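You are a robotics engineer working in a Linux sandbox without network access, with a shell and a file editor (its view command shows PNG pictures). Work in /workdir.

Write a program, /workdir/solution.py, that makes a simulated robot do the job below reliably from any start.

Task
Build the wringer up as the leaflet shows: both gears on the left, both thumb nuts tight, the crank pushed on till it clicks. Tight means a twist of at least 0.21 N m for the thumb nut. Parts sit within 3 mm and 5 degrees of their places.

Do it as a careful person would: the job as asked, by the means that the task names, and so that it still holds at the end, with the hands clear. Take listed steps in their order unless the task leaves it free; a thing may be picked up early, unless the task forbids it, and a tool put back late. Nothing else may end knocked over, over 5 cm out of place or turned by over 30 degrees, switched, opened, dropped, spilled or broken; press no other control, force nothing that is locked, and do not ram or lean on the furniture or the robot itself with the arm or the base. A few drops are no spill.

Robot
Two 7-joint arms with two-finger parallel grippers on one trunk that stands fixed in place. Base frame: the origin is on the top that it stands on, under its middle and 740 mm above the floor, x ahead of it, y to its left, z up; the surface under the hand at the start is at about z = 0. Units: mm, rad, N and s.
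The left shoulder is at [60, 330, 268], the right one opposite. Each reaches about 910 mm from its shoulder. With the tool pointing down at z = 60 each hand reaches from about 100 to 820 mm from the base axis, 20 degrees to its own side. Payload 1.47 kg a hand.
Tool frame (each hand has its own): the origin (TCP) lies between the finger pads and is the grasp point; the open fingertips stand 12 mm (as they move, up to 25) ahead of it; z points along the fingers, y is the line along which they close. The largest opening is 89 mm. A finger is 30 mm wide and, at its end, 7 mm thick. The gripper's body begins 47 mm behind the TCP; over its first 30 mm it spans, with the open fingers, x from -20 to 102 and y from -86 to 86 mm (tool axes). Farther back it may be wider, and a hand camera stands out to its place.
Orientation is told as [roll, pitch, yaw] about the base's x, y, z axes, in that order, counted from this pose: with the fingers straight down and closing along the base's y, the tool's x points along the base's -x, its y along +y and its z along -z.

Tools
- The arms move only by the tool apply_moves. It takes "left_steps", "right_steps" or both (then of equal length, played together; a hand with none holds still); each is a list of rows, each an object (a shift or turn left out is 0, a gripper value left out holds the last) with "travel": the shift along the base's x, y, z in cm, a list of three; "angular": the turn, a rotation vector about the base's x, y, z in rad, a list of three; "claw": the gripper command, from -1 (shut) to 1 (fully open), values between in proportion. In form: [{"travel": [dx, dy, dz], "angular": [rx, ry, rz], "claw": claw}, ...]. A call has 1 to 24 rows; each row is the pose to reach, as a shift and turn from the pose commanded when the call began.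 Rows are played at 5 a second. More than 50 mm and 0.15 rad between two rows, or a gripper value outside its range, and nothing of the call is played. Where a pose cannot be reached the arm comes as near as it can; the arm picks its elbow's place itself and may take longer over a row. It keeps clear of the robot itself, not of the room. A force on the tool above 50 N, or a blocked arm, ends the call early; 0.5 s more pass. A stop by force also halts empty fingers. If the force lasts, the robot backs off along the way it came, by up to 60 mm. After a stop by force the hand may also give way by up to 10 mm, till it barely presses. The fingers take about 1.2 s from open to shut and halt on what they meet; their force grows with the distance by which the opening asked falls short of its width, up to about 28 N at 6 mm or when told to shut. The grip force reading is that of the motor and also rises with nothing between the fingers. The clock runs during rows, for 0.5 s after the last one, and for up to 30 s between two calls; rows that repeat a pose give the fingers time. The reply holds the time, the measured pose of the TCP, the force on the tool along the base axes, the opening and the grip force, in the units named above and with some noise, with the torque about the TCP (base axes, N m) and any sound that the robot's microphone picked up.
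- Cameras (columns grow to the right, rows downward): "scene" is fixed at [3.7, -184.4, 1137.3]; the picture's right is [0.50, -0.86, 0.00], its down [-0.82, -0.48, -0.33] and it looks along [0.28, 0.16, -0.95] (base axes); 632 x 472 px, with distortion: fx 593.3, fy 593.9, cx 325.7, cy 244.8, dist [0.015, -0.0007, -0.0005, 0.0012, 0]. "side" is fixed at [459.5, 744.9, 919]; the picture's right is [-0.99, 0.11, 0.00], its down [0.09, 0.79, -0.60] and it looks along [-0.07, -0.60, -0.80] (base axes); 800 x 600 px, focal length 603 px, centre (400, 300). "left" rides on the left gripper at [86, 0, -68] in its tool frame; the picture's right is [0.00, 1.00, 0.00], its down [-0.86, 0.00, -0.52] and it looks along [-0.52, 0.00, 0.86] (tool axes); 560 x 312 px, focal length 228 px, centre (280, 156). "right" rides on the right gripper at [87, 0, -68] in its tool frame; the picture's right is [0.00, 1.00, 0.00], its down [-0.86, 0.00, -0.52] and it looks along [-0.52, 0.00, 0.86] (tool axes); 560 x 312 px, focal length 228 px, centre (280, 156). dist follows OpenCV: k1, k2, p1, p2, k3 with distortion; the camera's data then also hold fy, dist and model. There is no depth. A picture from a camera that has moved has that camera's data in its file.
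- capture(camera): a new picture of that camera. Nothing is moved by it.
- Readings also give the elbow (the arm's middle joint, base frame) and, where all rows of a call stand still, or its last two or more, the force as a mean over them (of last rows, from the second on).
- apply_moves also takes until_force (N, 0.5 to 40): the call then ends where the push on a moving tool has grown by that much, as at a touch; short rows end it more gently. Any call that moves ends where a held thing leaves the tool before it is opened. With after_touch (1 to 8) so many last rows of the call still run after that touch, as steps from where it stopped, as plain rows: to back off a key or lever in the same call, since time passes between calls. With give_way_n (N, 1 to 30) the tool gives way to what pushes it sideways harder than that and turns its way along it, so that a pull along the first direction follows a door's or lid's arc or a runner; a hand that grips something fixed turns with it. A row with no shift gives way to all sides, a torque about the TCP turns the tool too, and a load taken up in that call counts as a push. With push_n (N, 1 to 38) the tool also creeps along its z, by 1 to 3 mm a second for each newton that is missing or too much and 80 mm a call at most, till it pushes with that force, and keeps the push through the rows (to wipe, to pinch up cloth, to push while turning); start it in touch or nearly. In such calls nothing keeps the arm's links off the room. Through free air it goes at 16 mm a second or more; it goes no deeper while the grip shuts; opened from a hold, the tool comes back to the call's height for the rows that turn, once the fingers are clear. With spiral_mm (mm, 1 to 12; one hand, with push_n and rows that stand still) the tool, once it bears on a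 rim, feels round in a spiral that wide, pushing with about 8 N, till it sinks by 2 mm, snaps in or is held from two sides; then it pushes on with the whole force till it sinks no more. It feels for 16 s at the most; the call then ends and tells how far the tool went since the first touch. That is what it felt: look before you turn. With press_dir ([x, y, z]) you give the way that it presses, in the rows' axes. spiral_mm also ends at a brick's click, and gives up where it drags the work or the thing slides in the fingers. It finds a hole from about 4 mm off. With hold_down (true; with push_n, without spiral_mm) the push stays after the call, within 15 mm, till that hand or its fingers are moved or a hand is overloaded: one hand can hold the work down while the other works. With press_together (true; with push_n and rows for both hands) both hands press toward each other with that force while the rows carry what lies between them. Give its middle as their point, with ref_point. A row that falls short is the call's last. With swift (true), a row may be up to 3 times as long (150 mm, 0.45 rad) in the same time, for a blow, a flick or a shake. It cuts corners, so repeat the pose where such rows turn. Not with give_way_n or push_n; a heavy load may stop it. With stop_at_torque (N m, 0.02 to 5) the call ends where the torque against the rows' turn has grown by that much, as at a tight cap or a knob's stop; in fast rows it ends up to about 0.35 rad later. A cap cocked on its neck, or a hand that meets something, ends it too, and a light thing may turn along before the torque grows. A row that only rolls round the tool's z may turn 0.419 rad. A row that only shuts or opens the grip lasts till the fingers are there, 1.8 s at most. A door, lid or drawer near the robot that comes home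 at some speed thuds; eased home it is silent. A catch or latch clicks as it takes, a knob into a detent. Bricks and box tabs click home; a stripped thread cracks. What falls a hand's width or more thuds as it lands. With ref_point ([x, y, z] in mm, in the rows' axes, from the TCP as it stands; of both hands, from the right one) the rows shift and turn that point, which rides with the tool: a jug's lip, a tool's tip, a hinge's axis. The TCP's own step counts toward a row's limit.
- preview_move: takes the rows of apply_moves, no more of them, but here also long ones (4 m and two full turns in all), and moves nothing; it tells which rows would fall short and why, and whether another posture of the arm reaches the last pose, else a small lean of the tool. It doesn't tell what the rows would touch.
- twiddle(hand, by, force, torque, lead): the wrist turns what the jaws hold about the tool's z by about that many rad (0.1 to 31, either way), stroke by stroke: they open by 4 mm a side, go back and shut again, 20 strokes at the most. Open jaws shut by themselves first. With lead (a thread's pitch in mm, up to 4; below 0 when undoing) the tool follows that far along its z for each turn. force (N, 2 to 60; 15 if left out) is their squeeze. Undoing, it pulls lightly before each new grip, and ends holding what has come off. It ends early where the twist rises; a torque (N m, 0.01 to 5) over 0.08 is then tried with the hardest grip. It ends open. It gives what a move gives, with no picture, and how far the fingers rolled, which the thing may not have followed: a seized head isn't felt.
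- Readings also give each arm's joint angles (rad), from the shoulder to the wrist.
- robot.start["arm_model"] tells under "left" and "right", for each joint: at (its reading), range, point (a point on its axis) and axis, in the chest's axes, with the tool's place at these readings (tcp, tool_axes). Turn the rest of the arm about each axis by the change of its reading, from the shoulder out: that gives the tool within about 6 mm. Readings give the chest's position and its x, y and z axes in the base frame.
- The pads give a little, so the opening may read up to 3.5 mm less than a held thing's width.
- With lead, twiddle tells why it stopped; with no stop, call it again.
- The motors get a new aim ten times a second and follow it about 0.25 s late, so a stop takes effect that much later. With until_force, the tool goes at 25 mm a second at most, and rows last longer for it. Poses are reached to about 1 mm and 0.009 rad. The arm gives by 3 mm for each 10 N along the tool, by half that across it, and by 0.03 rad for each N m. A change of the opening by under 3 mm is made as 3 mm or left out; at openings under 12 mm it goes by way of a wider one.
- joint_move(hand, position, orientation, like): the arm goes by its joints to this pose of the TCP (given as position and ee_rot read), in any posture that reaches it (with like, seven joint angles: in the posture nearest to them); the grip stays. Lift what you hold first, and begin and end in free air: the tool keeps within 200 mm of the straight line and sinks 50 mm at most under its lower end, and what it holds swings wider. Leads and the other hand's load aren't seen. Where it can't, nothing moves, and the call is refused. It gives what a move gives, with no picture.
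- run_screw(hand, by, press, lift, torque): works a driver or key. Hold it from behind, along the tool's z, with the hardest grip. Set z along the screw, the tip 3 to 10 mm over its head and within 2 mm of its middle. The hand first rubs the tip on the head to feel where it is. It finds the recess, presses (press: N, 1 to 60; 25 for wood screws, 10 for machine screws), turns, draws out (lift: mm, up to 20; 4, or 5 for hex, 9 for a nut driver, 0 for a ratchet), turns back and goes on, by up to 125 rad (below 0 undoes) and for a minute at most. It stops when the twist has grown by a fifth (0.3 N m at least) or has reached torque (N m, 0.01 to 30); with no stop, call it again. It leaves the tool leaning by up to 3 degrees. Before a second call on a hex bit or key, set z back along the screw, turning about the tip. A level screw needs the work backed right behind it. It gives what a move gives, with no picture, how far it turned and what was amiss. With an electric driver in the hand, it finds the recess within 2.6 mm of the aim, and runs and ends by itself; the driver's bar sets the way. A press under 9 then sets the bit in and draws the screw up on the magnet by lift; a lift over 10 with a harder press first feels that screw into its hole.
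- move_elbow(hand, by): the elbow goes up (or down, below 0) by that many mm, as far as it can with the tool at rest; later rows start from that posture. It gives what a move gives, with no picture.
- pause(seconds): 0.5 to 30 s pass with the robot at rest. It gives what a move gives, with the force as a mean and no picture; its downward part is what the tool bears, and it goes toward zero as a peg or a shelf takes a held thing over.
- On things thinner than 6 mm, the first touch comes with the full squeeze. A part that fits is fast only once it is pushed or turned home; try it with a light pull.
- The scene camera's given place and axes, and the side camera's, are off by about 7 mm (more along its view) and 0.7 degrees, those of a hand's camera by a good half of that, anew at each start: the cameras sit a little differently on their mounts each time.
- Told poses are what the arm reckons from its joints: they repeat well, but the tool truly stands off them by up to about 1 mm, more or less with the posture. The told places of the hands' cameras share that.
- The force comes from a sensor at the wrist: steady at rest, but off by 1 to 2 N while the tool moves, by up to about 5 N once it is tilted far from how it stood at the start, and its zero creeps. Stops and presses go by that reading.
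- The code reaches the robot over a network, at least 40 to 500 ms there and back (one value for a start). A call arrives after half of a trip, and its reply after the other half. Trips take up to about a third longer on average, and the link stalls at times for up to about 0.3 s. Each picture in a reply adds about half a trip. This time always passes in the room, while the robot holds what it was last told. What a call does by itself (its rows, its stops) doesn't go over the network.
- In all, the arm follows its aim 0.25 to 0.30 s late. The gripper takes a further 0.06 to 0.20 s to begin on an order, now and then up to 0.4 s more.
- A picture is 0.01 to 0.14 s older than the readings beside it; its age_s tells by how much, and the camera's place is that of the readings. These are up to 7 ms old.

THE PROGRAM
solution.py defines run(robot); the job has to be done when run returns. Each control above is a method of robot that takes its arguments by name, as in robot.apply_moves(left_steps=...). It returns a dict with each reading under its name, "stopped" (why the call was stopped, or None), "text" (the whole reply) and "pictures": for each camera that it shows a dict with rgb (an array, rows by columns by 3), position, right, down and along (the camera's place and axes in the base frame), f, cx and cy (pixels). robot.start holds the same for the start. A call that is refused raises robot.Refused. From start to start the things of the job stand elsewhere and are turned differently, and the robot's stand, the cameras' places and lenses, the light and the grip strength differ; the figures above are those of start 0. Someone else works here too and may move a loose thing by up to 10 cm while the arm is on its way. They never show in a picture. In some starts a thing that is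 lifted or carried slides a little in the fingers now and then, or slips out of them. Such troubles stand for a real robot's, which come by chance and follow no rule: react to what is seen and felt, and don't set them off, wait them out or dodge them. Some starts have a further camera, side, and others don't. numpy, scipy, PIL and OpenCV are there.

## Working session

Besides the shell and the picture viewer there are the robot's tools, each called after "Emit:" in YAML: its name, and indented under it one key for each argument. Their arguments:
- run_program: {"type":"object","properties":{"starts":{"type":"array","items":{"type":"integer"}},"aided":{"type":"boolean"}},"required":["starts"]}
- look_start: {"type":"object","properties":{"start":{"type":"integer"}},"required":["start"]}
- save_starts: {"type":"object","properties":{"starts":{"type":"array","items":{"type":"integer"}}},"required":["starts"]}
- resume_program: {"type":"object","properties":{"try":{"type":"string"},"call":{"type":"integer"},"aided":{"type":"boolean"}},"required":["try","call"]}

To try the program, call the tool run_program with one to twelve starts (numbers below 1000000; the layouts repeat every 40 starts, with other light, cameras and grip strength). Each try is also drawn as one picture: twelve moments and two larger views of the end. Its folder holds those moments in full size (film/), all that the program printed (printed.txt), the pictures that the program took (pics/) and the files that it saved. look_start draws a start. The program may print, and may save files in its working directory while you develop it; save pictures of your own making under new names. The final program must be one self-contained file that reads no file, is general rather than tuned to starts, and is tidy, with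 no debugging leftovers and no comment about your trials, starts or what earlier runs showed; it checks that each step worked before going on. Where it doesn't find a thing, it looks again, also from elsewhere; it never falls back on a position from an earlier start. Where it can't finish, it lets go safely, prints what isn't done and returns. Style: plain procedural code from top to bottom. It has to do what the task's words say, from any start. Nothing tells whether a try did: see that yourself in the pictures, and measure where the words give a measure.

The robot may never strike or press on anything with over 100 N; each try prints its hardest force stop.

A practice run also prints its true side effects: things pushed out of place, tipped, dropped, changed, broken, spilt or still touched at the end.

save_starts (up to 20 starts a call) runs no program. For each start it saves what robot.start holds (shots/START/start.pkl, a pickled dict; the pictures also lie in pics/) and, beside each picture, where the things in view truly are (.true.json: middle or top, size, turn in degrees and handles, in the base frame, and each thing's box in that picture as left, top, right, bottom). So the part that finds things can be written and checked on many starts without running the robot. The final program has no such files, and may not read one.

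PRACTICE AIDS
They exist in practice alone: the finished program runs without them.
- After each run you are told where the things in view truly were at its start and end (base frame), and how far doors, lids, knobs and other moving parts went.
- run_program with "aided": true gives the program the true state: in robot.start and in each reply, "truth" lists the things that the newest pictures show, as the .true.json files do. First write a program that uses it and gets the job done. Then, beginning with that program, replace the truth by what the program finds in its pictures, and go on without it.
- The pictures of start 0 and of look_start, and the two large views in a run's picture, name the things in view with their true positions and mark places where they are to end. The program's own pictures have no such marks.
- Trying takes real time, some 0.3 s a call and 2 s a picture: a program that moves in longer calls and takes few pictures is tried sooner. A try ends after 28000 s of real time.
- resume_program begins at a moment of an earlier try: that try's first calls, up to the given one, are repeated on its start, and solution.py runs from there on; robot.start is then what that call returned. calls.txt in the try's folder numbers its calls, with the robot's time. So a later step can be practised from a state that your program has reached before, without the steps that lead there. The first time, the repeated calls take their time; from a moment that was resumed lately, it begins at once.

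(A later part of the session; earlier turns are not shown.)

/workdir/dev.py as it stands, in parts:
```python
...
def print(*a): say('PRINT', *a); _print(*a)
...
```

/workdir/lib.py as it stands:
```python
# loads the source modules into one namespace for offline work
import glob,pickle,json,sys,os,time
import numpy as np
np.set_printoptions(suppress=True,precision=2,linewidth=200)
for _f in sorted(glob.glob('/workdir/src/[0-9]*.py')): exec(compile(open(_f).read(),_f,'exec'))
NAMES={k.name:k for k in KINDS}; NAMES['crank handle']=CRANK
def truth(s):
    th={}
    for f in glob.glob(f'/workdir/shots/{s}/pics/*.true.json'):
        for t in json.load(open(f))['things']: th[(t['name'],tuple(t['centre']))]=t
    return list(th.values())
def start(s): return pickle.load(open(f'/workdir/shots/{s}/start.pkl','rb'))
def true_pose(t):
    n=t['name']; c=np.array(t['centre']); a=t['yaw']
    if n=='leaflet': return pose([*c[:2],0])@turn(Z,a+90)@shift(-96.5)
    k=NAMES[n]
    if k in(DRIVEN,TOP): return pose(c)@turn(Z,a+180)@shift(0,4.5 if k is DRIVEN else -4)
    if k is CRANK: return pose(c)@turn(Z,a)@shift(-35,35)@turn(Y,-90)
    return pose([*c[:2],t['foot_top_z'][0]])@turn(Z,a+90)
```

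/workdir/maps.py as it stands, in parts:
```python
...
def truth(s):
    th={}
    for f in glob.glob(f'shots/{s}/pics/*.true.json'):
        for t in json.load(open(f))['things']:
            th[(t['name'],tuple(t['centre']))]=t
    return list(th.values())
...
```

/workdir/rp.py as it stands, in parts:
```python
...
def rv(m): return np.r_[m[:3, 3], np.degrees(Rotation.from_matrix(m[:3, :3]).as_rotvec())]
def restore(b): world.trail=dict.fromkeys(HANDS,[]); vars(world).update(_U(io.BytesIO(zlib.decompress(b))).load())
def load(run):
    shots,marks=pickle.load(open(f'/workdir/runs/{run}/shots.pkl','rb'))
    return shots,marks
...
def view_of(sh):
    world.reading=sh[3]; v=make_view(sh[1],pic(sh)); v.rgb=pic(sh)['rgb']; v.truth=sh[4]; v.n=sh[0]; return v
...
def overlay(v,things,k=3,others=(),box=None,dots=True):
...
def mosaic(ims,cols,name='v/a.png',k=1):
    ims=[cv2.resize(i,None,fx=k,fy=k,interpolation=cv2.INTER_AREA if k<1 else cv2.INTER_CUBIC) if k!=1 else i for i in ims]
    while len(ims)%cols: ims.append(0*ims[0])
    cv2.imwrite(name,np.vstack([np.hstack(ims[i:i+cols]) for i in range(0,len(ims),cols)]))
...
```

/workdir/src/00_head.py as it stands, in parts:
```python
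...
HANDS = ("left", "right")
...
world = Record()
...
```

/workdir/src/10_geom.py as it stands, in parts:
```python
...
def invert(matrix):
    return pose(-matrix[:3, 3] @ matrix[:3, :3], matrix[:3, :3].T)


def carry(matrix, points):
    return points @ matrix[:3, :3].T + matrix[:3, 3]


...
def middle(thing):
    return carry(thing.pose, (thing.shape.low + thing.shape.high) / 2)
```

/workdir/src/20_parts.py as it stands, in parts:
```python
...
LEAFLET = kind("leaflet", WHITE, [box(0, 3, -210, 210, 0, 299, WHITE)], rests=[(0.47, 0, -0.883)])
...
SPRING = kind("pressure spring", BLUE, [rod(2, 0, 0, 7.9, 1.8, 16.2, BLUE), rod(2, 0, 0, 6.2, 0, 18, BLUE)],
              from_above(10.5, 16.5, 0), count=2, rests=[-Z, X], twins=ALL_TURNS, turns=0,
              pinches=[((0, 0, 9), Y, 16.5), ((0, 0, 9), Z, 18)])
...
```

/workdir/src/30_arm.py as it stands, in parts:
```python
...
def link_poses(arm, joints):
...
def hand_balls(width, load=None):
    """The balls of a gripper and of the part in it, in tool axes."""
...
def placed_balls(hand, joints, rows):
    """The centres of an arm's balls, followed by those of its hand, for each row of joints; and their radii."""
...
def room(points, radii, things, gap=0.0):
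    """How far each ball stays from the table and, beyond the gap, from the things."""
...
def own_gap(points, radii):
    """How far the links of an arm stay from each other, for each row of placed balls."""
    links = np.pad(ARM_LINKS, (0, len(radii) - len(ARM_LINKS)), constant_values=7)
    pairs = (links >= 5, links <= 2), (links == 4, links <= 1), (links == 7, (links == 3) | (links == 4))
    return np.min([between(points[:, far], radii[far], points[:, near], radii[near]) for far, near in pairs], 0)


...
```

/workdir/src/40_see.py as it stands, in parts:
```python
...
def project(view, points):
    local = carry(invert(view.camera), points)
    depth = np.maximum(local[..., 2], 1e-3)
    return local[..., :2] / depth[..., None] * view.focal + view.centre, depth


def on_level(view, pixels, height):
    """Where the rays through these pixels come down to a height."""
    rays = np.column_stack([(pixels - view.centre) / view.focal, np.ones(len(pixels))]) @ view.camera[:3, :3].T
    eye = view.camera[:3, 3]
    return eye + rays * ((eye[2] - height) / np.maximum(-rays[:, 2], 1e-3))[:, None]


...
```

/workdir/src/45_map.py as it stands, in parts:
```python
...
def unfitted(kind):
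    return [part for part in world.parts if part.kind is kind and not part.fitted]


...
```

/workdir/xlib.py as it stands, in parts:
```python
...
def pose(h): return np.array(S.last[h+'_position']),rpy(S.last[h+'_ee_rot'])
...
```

View /workdir/runs/040_start234/film.png

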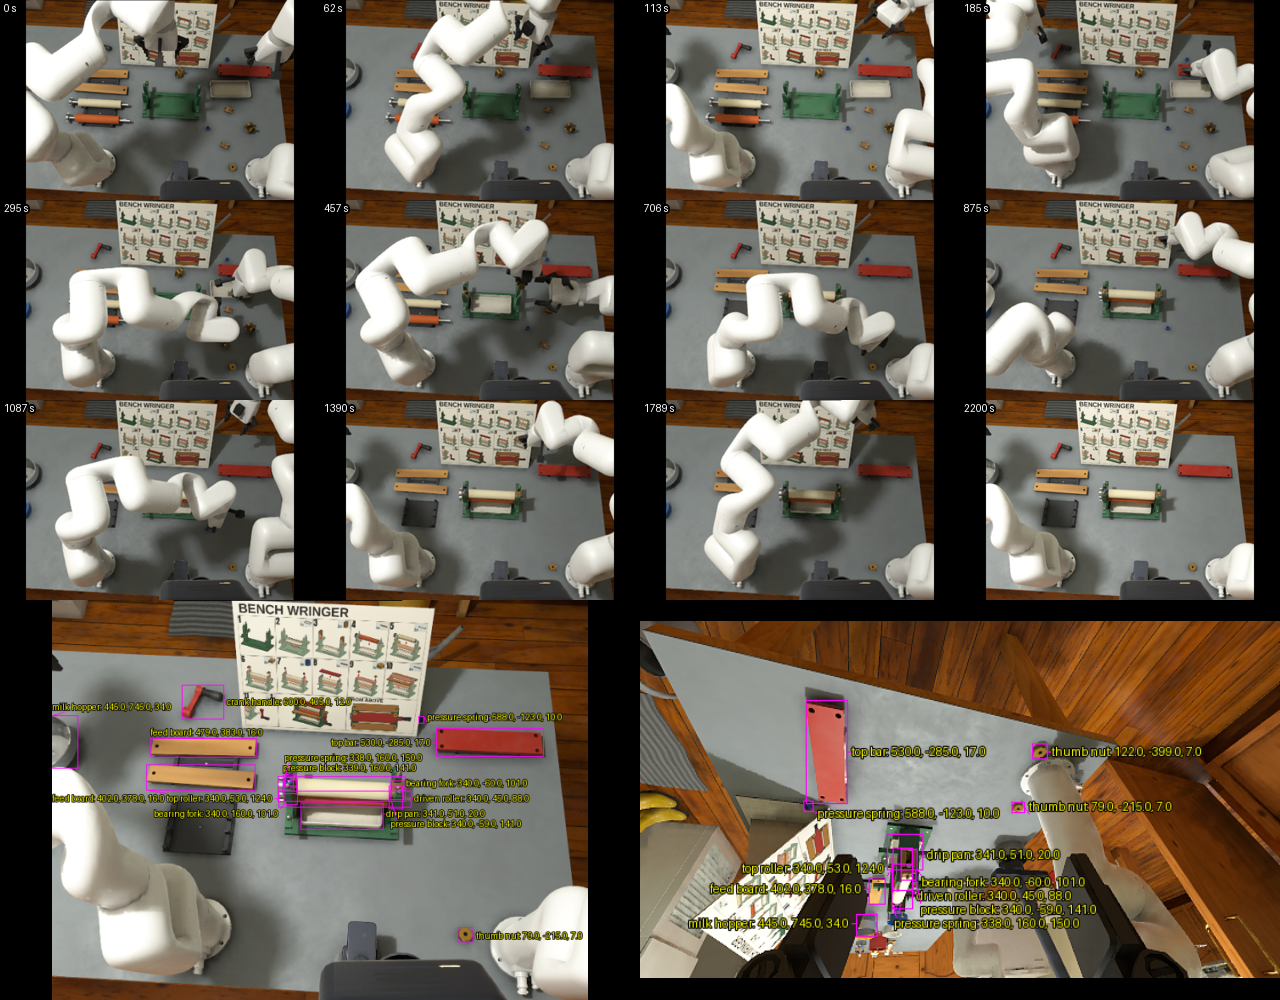

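```bash
cd /workdir && ls -la runs/040_*/shots.pkl && cat > t_x.py <<'EOF'
from rp import *
J=[]
for r in sorted(glob.glob('runs/040_*')):
    shots,marks=load(r[5:])
    ms=[(m[1],m[0]) for m in marks]
    for s in shots:
        last=[m for n,m in ms if n<=s[0]]
        for h in HANDS:
            J.append((*s[3][h+'_joint angles'],s[3][h+'_gripper_width'],h==s[1]))
J=np.array(J); np.save('J.npy',J)
for name,sel in (('open',(J[:,7]>84)&(J[:,8]>0)),('work',(J[:,7]<=84)&(J[:,8]>0))):
    j=J[sel]; print(name,len(j))
    for i in range(7): print(' j',i+1,np.percentile(j[:,i],[0,0.3,1,3,50,97,99,99.7,100]))
shots,marks=load('040_start234')
m=[m for m in marks if m[0]=='find_again' and m[1]>700][2]; restore(m[2])
sp=unfitted(SPRING)[0]; print(rv(sp.pose),rv(world.leaflet.pose),carry(invert(world.leaflet.pose),middle(sp)))
print(world.arms['left'].limits)
vs=[view_of(s) for s in shots if s[0] in (556,560,563,705,709,742,747,774)]
lf=Record(shape=LEAFLET.shape,pose=world.leaflet.pose)
mosaic([overlay(v,[sp,lf],k=3,box=(640,480)) for v in vs],3)
EOF
python3 t_x.py
```

```text
-rw-r--r-- 1 agent agent 76159154 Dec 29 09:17 runs/040_start224/shots.pkl
-rw-r--r-- 1 agent agent 67564733 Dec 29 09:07 runs/040_start225/shots.pkl
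-rw-r--r-- 1 agent agent 63090377 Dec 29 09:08 runs/040_start226/shots.pkl
-rw-r--r-- 1 agent agent 72309133 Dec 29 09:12 runs/040_start227/shots.pkl
-rw-r--r-- 1 agent agent 63844005 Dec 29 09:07 runs/040_start228/shots.pkl
-rw-r--r-- 1 agent agent 70589217 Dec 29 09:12 runs/040_start229/shots.pkl
-rw-r--r-- 1 agent agent 68744414 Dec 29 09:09 runs/040_start230/shots.pkl
-rw-r--r-- 1 agent agent 74675473 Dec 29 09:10 runs/040_start231/shots.pkl
-rw-r--r-- 1 agent agent 94860136 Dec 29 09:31 runs/040_start232/shots.pkl
-rw-r--r-- 1 agent agent 67547309 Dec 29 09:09 runs/040_start233/shots.pkl
-rw-r--r-- 1 agent agent 74506427 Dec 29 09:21 runs/040_start234/shots.pkl
-rw-r--r-- 1 agent agent 68918190 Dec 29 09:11 runs/040_start235/shots.pkl
open 1374
 j 1 [-1.76 -1.7  -1.07 -0.96  0.66  1.53  1.9   2.09  2.9 ]
 j 2 [-1.73 -1.59 -1.38 -0.88  0.09  0.87  0.96  1.14  1.2 ]
 j 3 [-1.94 -1.88 -1.46 -0.29  0.02  0.29  0.78  0.79  1.  ]
 j 4 [0.63 0.69 0.78 0.94 2.04 2.74 2.85 2.97 3.08]
 j 5 [-2.13 -2.12 -1.93 -1.26  0.03  1.15  1.25  1.65  1.67]
 j 6 [-1.39 -1.21 -1.04  0.14  1.21  2.11  2.23  2.38  2.74]
 j 7 [-2.88 -2.86 -2.75 -2.67  0.13  2.49  2.64  2.68  2.89]
work 1020
 j 1 [-2.15 -1.61 -1.44 -0.79  0.71  1.38  1.52  1.58  1.59]
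 j 2 [-1.2  -1.1  -0.9  -0.7   0.02  0.88  1.02  1.08  1.16]
 j 3 [-2.02 -1.89 -1.86 -0.67  0.01  0.45  0.7   1.3   1.5 ]
 j 4 [0.67 0.73 0.91 1.13 2.25 2.79 2.94 3.02 3.09]
 j 5 [-2.09 -1.94 -1.9  -1.66  0.    0.42  0.62  0.97  1.2 ]
 j 6 [-1.31 -1.29 -1.25 -0.94  1.08  1.57  1.88  1.9   1.9 ]
 j 7 [-2.75 -2.69 -2.58 -2.19 -0.06  1.89  2.52  2.71  2.85]
[ 587.37 -125.19    0.01   -0.     -0.03   33.68] [546.99  89.59   2.74   0.12  28.83  -0.37] [  33.58 -214.5    25.73]
[[-3.05 -2.02 -3.05 -0.05 -2.3  -1.66 -3.05]
 [ 3.05  2.06  3.05  3.16  2.3   3.11  3.05]]
```

View /workdir/v/a.png

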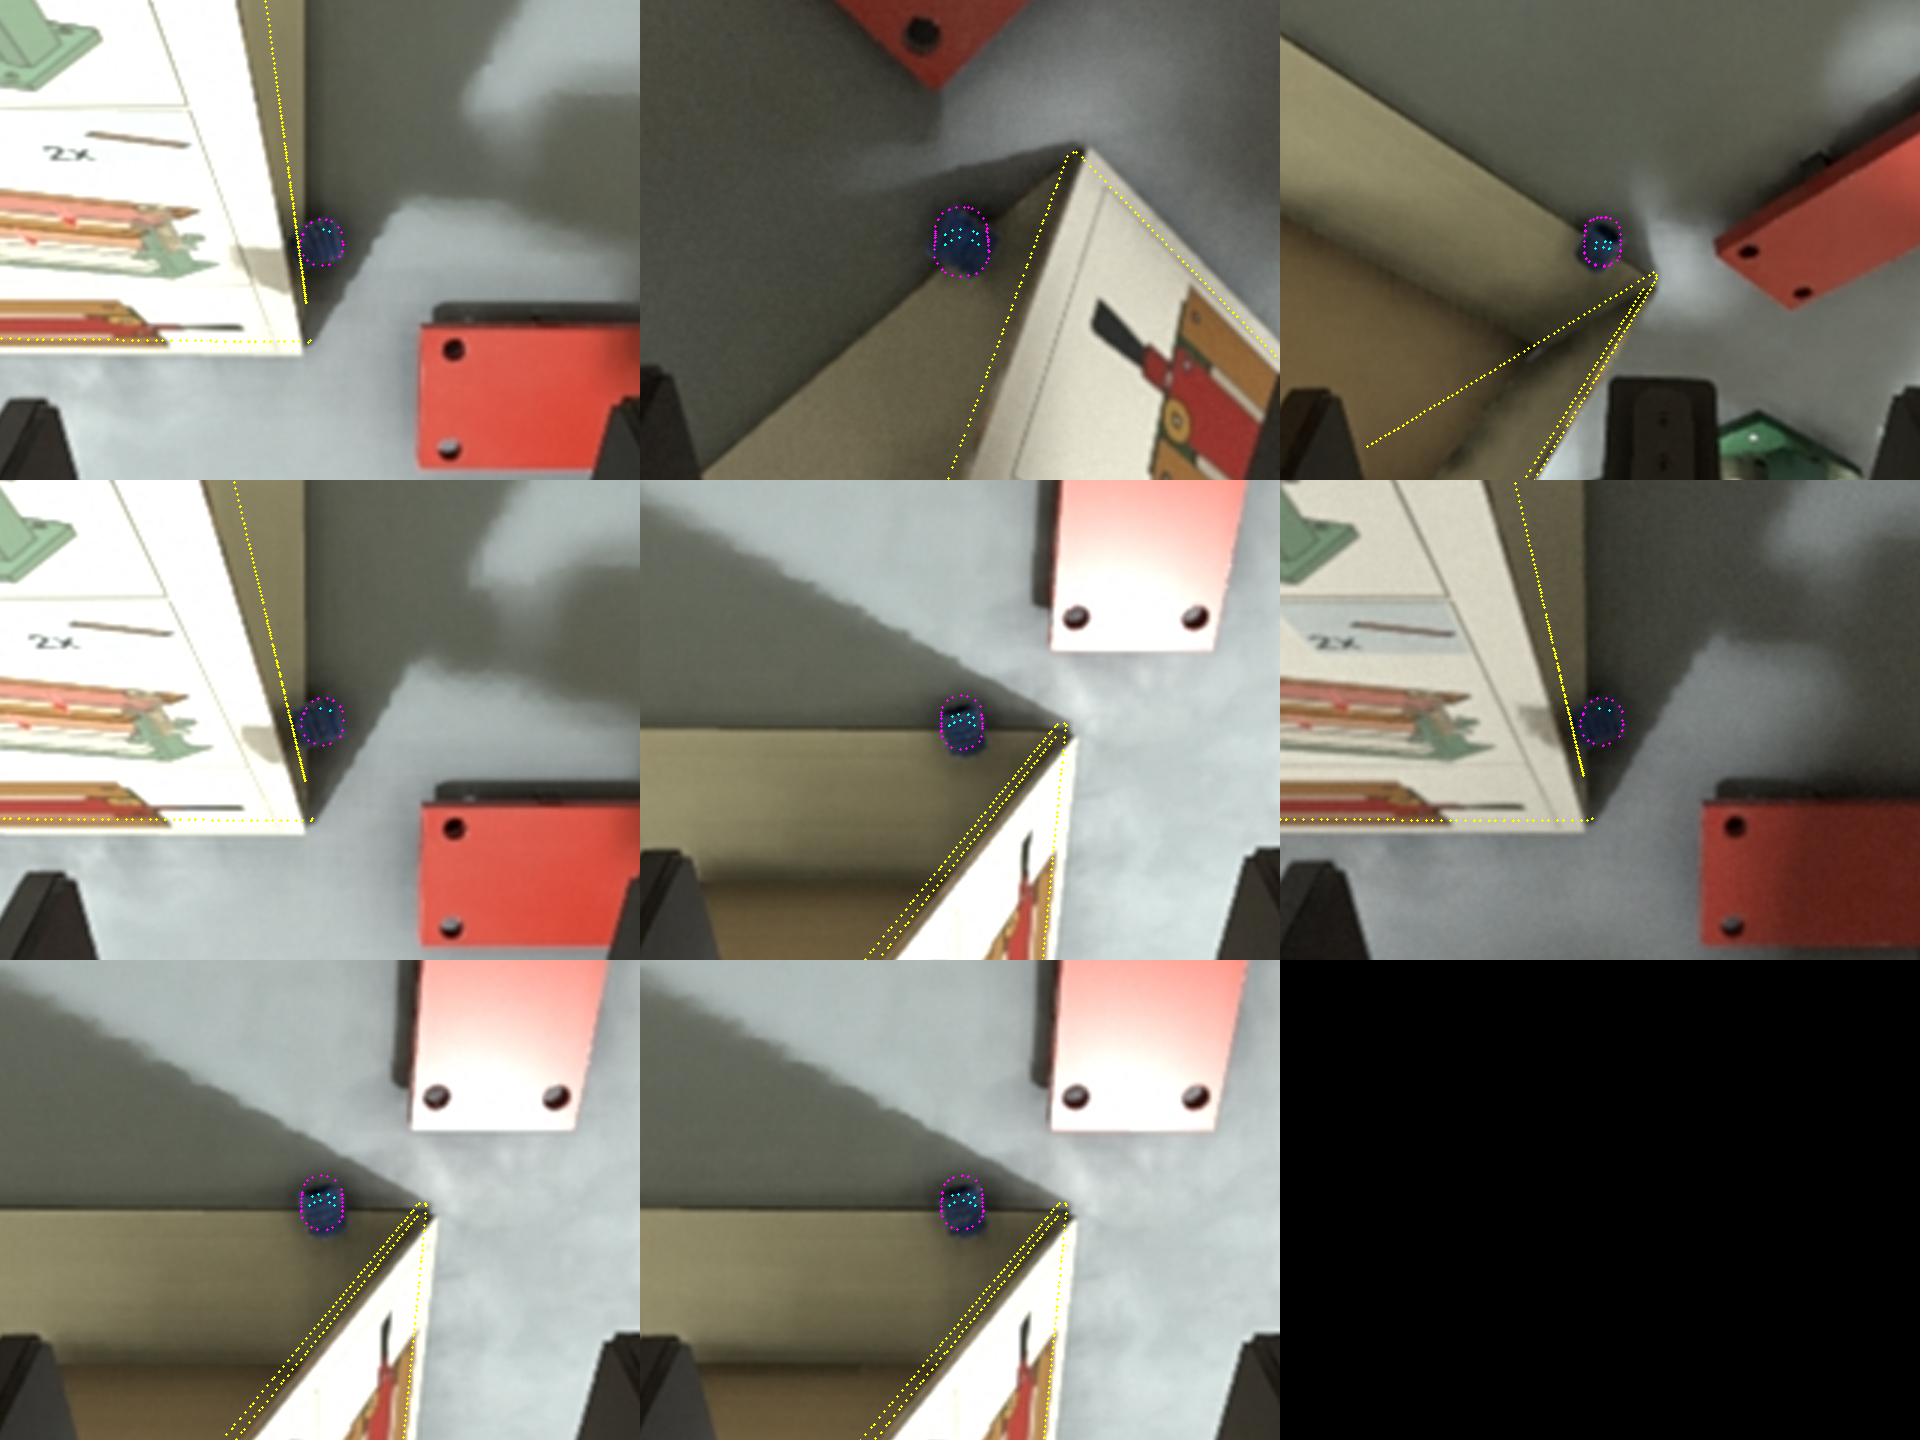

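```bash
cd /workdir && cat > t_x.py <<'EOF'
from rp import *
print([t for t in truth(0) if t['name']=='leaflet'])
shots,marks=load('040_start234')
m=[m for m in marks if m[0]=='find_again' and m[1]>700][2]; restore(m[2])
vs=[view_of(s) for s in shots if s[0]>455]
side=carry(world.leaflet.pose,np.array([80,-210,120.]))
sc=[]
for v in vs:
    e=carry(invert(world.leaflet.pose),v.camera[:3,3]); p,d=project(v,side)
    if (p>30).all() and (p<v.size-30).all() and e[1]<-300: sc.append((round(e[0],-1),round(e[1],-1),round(e[2],-1),v))
u={s[:3]:s[3] for s in sc}; print(list(u))
lf=Record(shape=LEAFLET.shape,pose=world.leaflet.pose)
mosaic([overlay(v,[lf],k=1.7) for v in list(u.values())[:8]],2)
EOF
python3 t_x.py
```

```text
[{'name': 'leaflet', 'centre': [646.0, 88.0, 133.0], 'size': [420.0, 193.0, 265.0], 'yaw': -90.0, 'tilt': 0, 'foot_top_z': [0.0, 265.0], 'box': [185, 117, 456, 276]}]
[(np.float64(-170.0), np.float64(-540.0), np.float64(460.0)), (np.float64(70.0), np.float64(-380.0), np.float64(280.0)), (np.float64(40.0), np.float64(-380.0), np.float64(360.0)), (np.float64(-230.0), np.float64(-330.0), np.float64(270.0)), (np.float64(-150.0), np.float64(-530.0), np.float64(470.0)), (np.float64(-70.0), np.float64(-350.0), np.float64(220.0)), (np.float64(-80.0), np.float64(-350.0), np.float64(230.0)), (np.float64(-80.0), np.float64(-350.0), np.float64(220.0)), (np.float64(-70.0), np.float64(-350.0), np.float64(230.0)), (np.float64(-150.0), np.float64(-560.0), np.float64(470.0)), (np.float64(-240.0), np.float64(-730.0), np.float64(420.0)), (np.float64(70.0), np.float64(-370.0), np.float64(280.0)), (np.float64(-70.0), np.float64(-550.0), np.float64(510.0))]
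```

View /workdir/v/a.png

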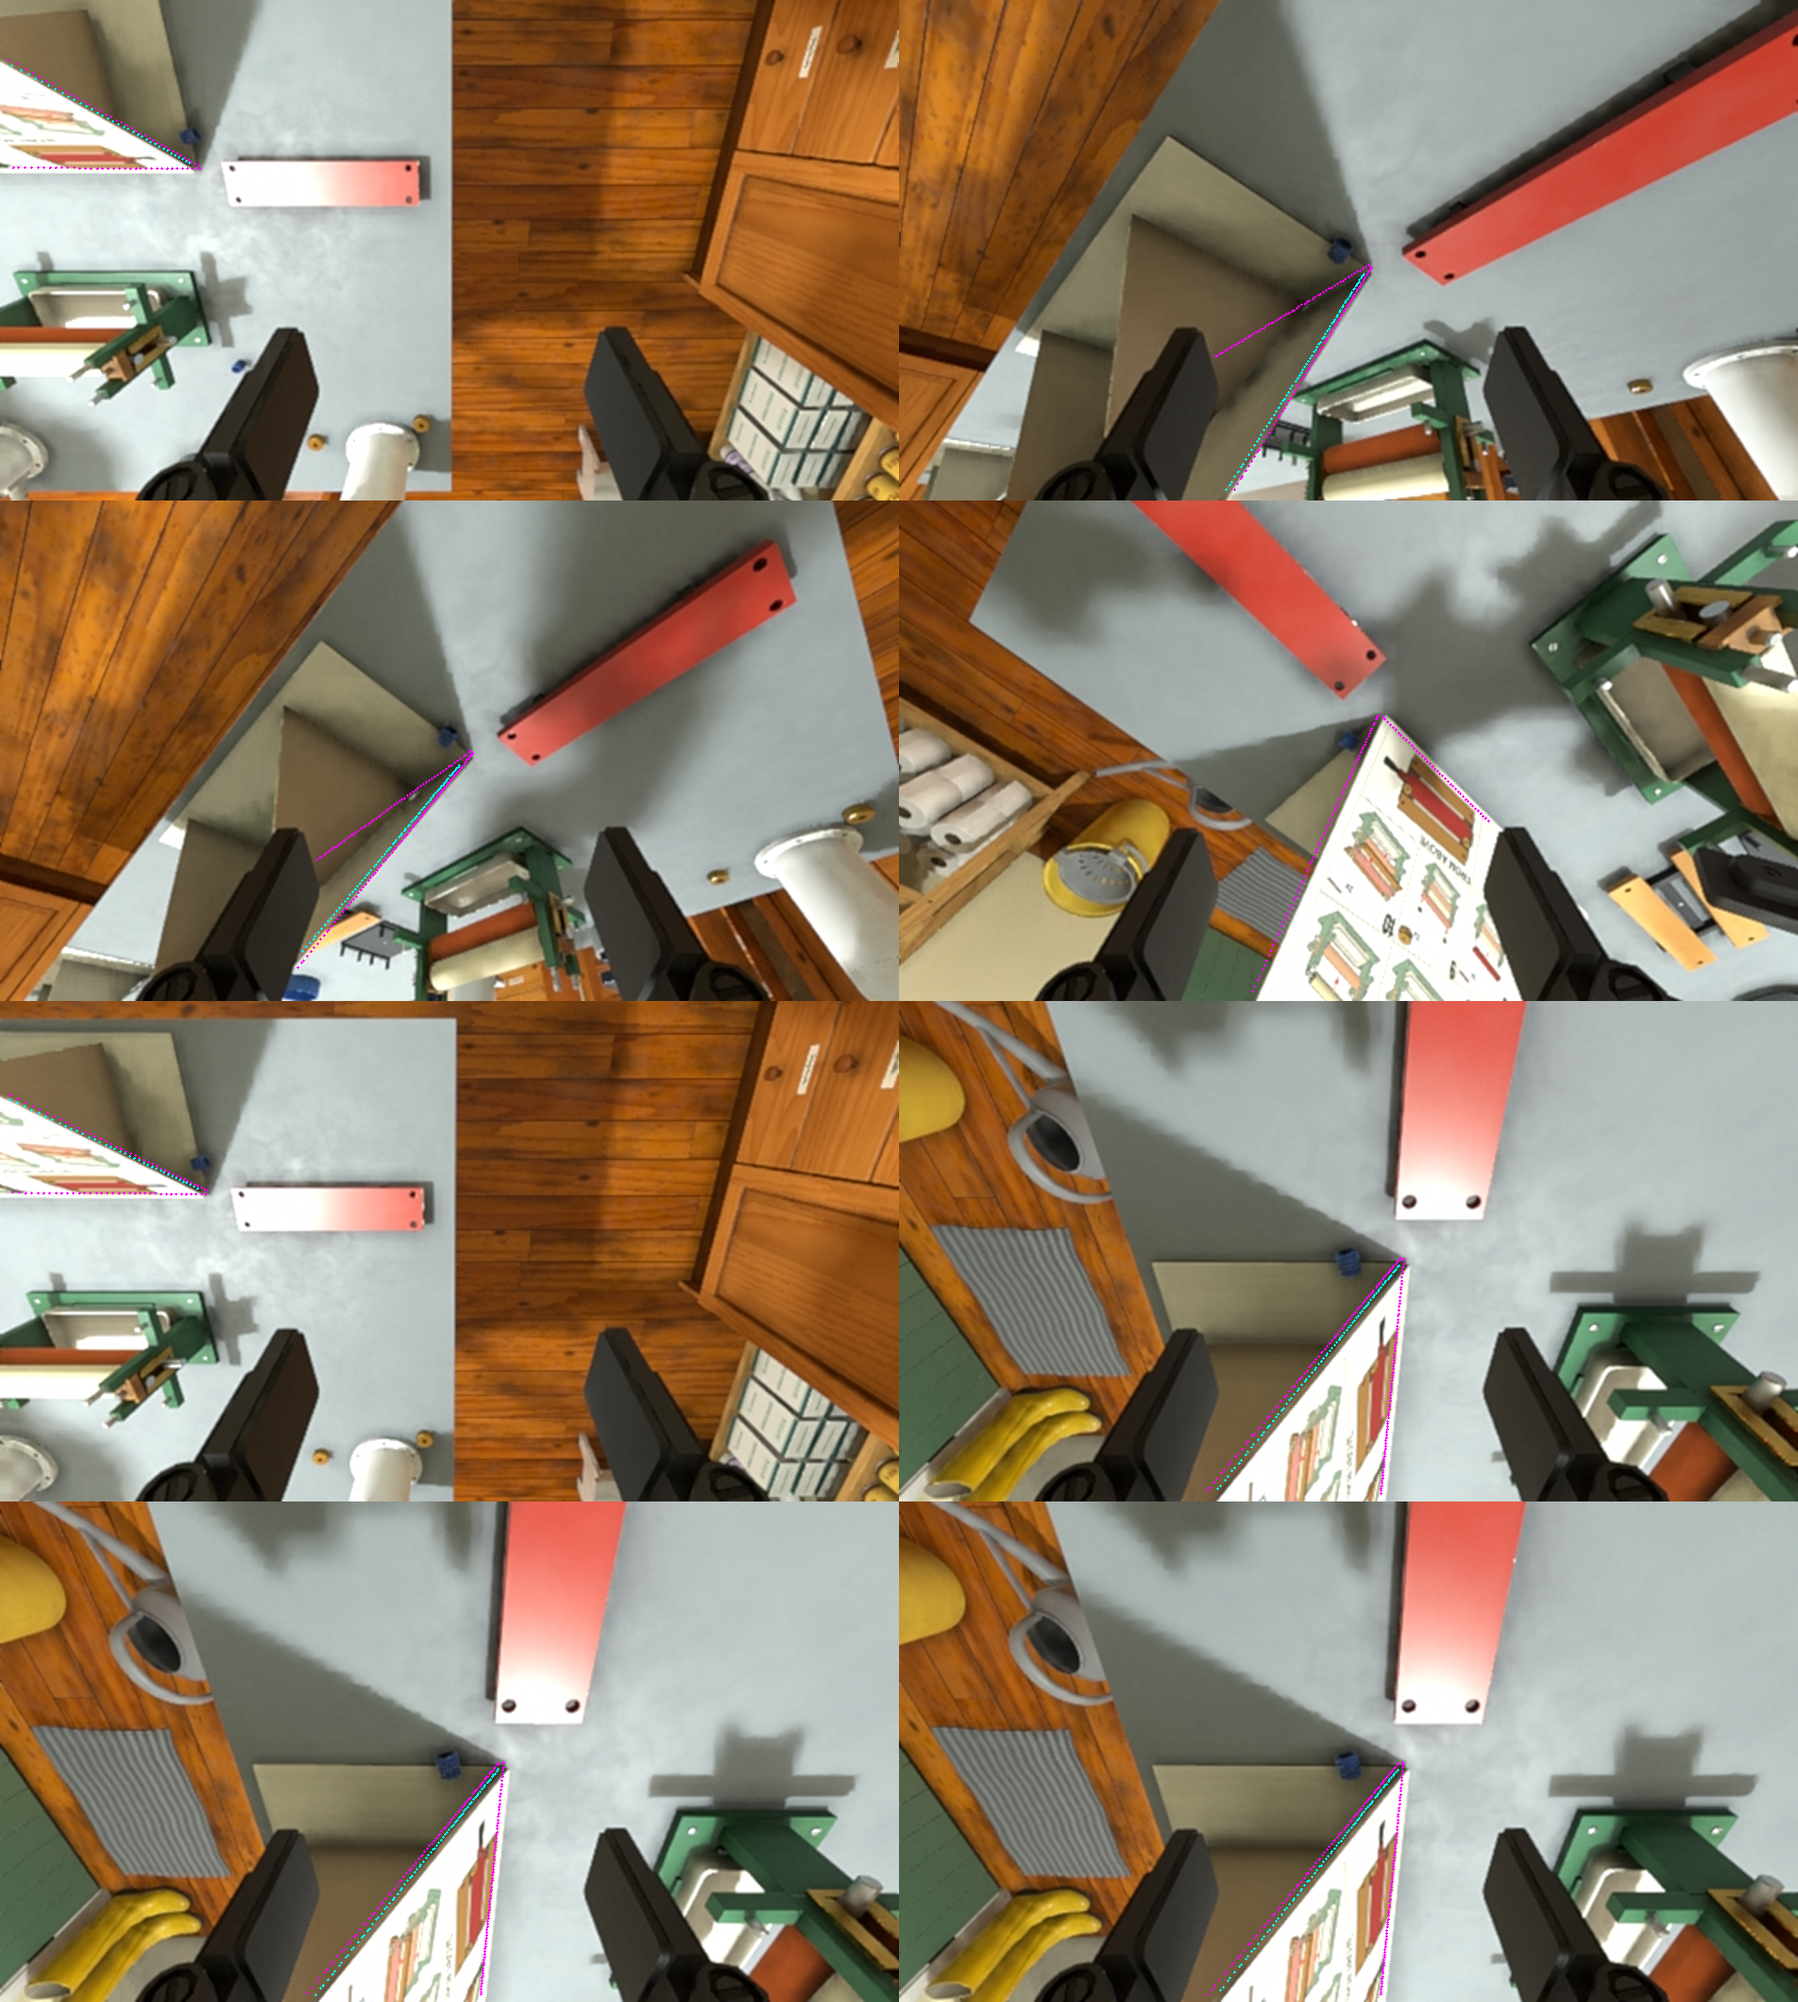

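```bash
cd /workdir && cat > t_x.py <<'EOF'
from rp import *
import re
shots,marks=load('040_start234')
m=[m for m in marks if m[0]=='find_again' and m[1]>700][2]; restore(m[2])
vs=[view_of(s) for s in shots if s[0]>455]
side=carry(world.leaflet.pose,np.array([80,-210,120.]))
sc=[]
for v in vs:
    e=carry(invert(world.leaflet.pose),v.camera[:3,3]); p,d=project(v,side)
    if (p>30).all() and (p<v.size-30).all() and e[1]<-300: sc.append((round(e[0],-1),round(e[1],-1),round(e[2],-1),v))
u=list({s[:3]:s[3] for s in sc}.values())
print(on_level(u[1],np.array([[145.3,133.5],[168.6,85.5],[(1055*1.046-952)/1.7,336*1.046/1.7]]),1), world.leaflet.pose[:3,3])
def info(h,j):
    a=world.arms[h]; L=link_poses(a,np.array([j]))[0]; e=carry(L[3],a.points[3]); w=carry(L[5],a.points[5]); pts,r=placed_balls(h,np.array([j]),hand_balls(89))
    return f'elbow {e.round()} wrist {w.round()} tcp {(L[7]@a.tool)[:3,3].round()} own {own_gap(pts,r)[0]:.0f} back {(pts[0,:,0]-r).min():.0f} mast {room(pts[:,7:]+[0,0,0],r[7:],world.fixtures[:1]).min():.0f}'
for f in sorted(glob.glob('runs/040_*/log.txt')):
    for l in open(f):
        if 'POSTURE' in l:
            h=l.split()[3]; a,b,c=[eval(x) for x in re.findall(r'\[[-0-9., ]*,[-0-9., ]*\]',l)]
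            print(h,'like',b,info(h,b)); print('      got',c,info(h,c))
EOF
python3 t_x.py
```

```text
[[ 722.66  -30.18    1.  ]
 [ 732.45 -115.8     1.  ]
 [ 722.78  233.46    1.  ]] [546.99  89.59   2.74]
left like [0.26, -1.72, 0.0, 2.68, 0.21, 1.81, 2.71] elbow [-228.  406.  276.] wrist [  1. 346. 536.] tcp [139. 253. 339.] own 30 back -272 mast 160
      got [-1.76, -1.61, -0.06, 2.5, 0.34, 2.57, 0.87] elbow [113.  40. 309.] wrist [ 56. 250. 584.] tcp [137. 253. 339.] own 9 back -19 mast 6
right like [0.98, 0.01, -0.05, 2.02, -0.0, 1.12, -0.63] elbow [  93. -285.  561.] wrist [297. -12. 478.] tcp [342.  47. 231.] own 200 back -53 mast 159
      got [0.48, 0.01, 0.47, 2.02, -0.01, 1.12, -0.62] elbow [  93. -286.  561.] wrist [292.  -8. 479.] tcp [335.  52. 231.] own 199 back -28 mast 159
right like [1.19, -1.51, -0.21, 2.26, 0.18, 1.3, 0.63] elbow [ -37. -603.  337.] wrist [  89. -463.  634.] tcp [ 142. -213.  599.] own 189 back -98 mast 63
      got [0.22, -1.24, -0.3, 2.18, 0.86, 1.78, -0.02] elbow [-191. -402.  411.] wrist [  51. -447.  662.] tcp [ 139. -213.  598.] own 163 back -238 mast 64
right like [0.92, -1.46, 0.06, 2.4, 0.2, 1.9, -0.6] elbow [-115. -555.  353.] wrist [  11. -361.  617.] tcp [  65. -224.  405.] own 73 back -171 mast 82
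      got [0.61, -0.98, 0.1, 2.22, -2.85, -1.65, 2.25] elbow [-119. -448.  475.] wrist [ 107. -252.  658.] tcp [  65. -224.  405.] own 55 back -174 mast 53
right like [0.15, -0.82, -0.78, 2.56, -1.06, -0.24, 2.01] elbow [-121. -395.  495.] wrist [ 203. -526.  461.] tcp [ 457. -529.  509.] own 173 back -187 mast 161
      got [0.28, -0.85, -0.86, 2.34, -1.99, -0.15, 2.91] elbow [-119. -423.  487.] wrist [ 200. -568.  514.] tcp [ 456. -532.  510.] own 195 back -182 mast 163
left like [0.25, -1.73, 0.0, 2.68, 0.22, 1.82, 2.7] elbow [-228.  404.  273.] wrist [ -2. 346. 536.] tcp [136. 253. 338.] own 28 back -272 mast 161
      got [-1.76, -1.61, -0.05, 2.5, 0.34, 2.57, 0.87] elbow [113.  40. 309.] wrist [ 59. 251. 584.] tcp [138. 254. 339.] own 8 back -16 mast 7
left like [1.48, -1.74, -0.6, 1.96, 0.85, 2.16, 1.05] elbow [ 63. 628. 261.] wrist [258. 636. 553.] tcp [ 43. 494. 571.] own 123 back -67 mast 186
      got [0.86, 0.84, -2.26, 1.97, -0.83, 2.13, 3.05] elbow [219. 208. 489.] wrist [295. 528. 611.] tcp [ 43. 492. 570.] own 89 back -48 mast 152
left like [1.15, -1.56, 0.08, 2.42, -0.19, 1.22, 0.61] elbow [-63. 595. 324.] wrist [  1. 395. 605.] tcp [142. 184. 557.] own 178 back -121 mast 76
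      got [1.85, -0.94, 0.2, 2.0, 2.38, -1.46, -1.85] elbow [107. 531. 482.] wrist [-30. 303. 712.] tcp [139. 182. 558.] own 80 back -96 mast 11
left like [0.83, -1.62, -0.43, 2.24, 1.94, -1.63, 0.69] elbow [-123.  562.  301.] wrist [ 67. 550. 596.] tcp [195. 637. 389.] own 59 back -178 mast 182
      got [0.29, -1.26, -0.68, 2.16, 2.37, -1.14, 0.28] elbow [-186.  438.  397.] wrist [ 63. 579. 601.] tcp [196. 635. 387.] own 125 back -232 mast 163
left like [0.14, -1.72, 0.0, 2.67, 0.26, 1.84, 2.61] elbow [-235.  371.  276.] wrist [ -3. 339. 539.] tcp [137. 252. 340.] own 25 back -277 mast 159
      got [-1.76, -1.61, -0.06, 2.49, 0.34, 2.57, 0.87] elbow [113.  40. 309.] wrist [ 56. 248. 586.] tcp [137. 253. 341.] own 11 back -19 mast 6
left like [0.73, -1.21, -0.04, 2.62, 0.64, 1.03, 0.41] elbow [-129.  502.  421.] wrist [120. 292. 552.] tcp [210.  72. 450.] own 139 back -184 mast 134
      got [1.94, -0.99, -0.38, 2.16, 2.62, -0.98, -1.66] elbow [157. 527. 470.] wrist [172. 229. 655.] tcp [212.  75. 452.] own 140 back -60 mast 71
left like [0.08, -0.7, -0.04, 2.49, 0.43, -0.31, -0.6] elbow [-88. 344. 526.] wrist [263. 327. 527.] tcp [502. 379. 610.] own 160 back -141 mast 161
      got [-0.54, -0.76, 0.4, 2.24, 1.94, 0.15, -1.82] elbow [-72. 227. 514.] wrist [262. 283. 605.] tcp [502. 378. 613.] own 172 back -132 mast 117
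left like [1.0, 0.46, -0.03, 2.16, 0.51, -1.63, -0.59] elbow [157. 182. 507.] wrist [294. -13. 249.] tcp [467. -62. 434.] own 60 back -54 mast 180
      got [-0.0, -0.12, 0.95, 2.42, -2.6, 1.36, 2.49] elbow [ 55. 287. 563.] wrist [244.  56. 378.] tcp [466. -62. 438.] own 144 back -12 mast 152
right like [0.98, -1.46, 0.34, 2.42, -0.4, 1.71, 0.94] elbow [-114. -558.  350.] wrist [ -62. -310.  593.] tcp [ 153. -246.  466.] own 152 back -168 mast 87
      got [2.9, -1.03, -0.04, 2.2, -0.63, 2.74, 2.4] elbow [ 278. -382.  464.] wrist [   5. -301.  669.] tcp [ 153. -246.  465.] own 38 back -78 mast 33
right like [0.1, -1.51, -0.4, 2.64, 0.1, 1.48, -0.8] elbow [-226. -379.  334.] wrist [  57. -442.  532.] tcp [ 239. -338.  381.] own 115 back -271 mast 161
      got [-0.49, -1.3, -0.25, 2.61, 0.46, 1.65, -1.29] elbow [-183. -215.  396.] wrist [  61. -413.  552.] tcp [ 239. -338.  380.] own 91 back -257 mast 135
left like [0.57, -0.06, -1.38, 2.2, -0.78, -0.77, -1.11] elbow [ 82. 377. 561.] wrist [311. 607. 426.] tcp [557. 640. 495.] own 163 back -34 mast 171
      got [0.86, -0.74, -1.23, 1.94, -2.92, 0.11, 0.57] elbow [-23. 502. 496.] wrist [304. 625. 537.] tcp [558. 641. 493.] own 201 back -85 mast 184
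left like [0.57, -0.0, 0.0, 2.61, -0.37, -0.51, 0.21] elbow [104. 302. 561.] wrist [307. 172. 305.] tcp [473. -15. 240.] own 156 back -34 mast 160
      got [1.25, -0.0, -0.67, 2.61, -0.36, -0.51, 0.21] elbow [104. 301. 561.] wrist [305. 169. 305.] tcp [471. -18. 240.] own 160 back -61 mast 160
right like [-0.83, -0.14, 0.64, 2.66, -1.67, -1.63, 0.57] elbow [  84. -309.  564.] wrist [ 331. -379.  325.] tcp [ 309. -125.  366.] own 60 back -8 mast 159
      got [0.92, -1.25, -0.79, 2.92, 0.87, 0.73, -1.72] elbow [ -72. -565.  396.] wrist [ 216. -363.  396.] tcp [ 310. -125.  364.] own 85 back -129 mast 187
right like [-0.69, 0.66, 0.41, 2.71, -1.9, -1.3, -0.1] elbow [ 241. -452.  470.] wrist [ 283. -377.  130.] tcp [ 289. -132.  211.] own 78 back -8 mast 85
      got [1.09, -0.88, -1.45, 2.98, 0.91, 0.93, -2.47] elbow [   4. -551.  460.] wrist [ 240. -380.  264.] tcp [ 288. -132.  210.] own 69 back -83 mast 146
left like [1.0, -1.35, -0.11, 2.08, -0.47, 2.49, 0.25] elbow [-83. 564. 383.] wrist [ 40. 441. 688.] tcp [119. 447. 442.] own 75 back -141 mast 191
      got [-0.38, -1.21, -0.09, 2.2, -0.27, 1.98, -0.92] elbow [-179.  239.  420.] wrist [ 36. 357. 672.] tcp [119. 447. 444.] own 123 back -247 mast 141
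right like [0.04, 0.0, 0.11, 2.68, -1.76, -0.95, -2.57] elbow [ 112. -322.  561.] wrist [ 332. -289.  289.] tcp [291. -52. 195.] own 133 back -8 mast 151
      got [0.82, 0.01, -0.66, 2.67, -1.76, -0.96, -2.57] elbow [ 114. -319.  561.] wrist [ 334. -286.  289.] tcp [290. -49. 196.] own 144 back -47 mast 152
```

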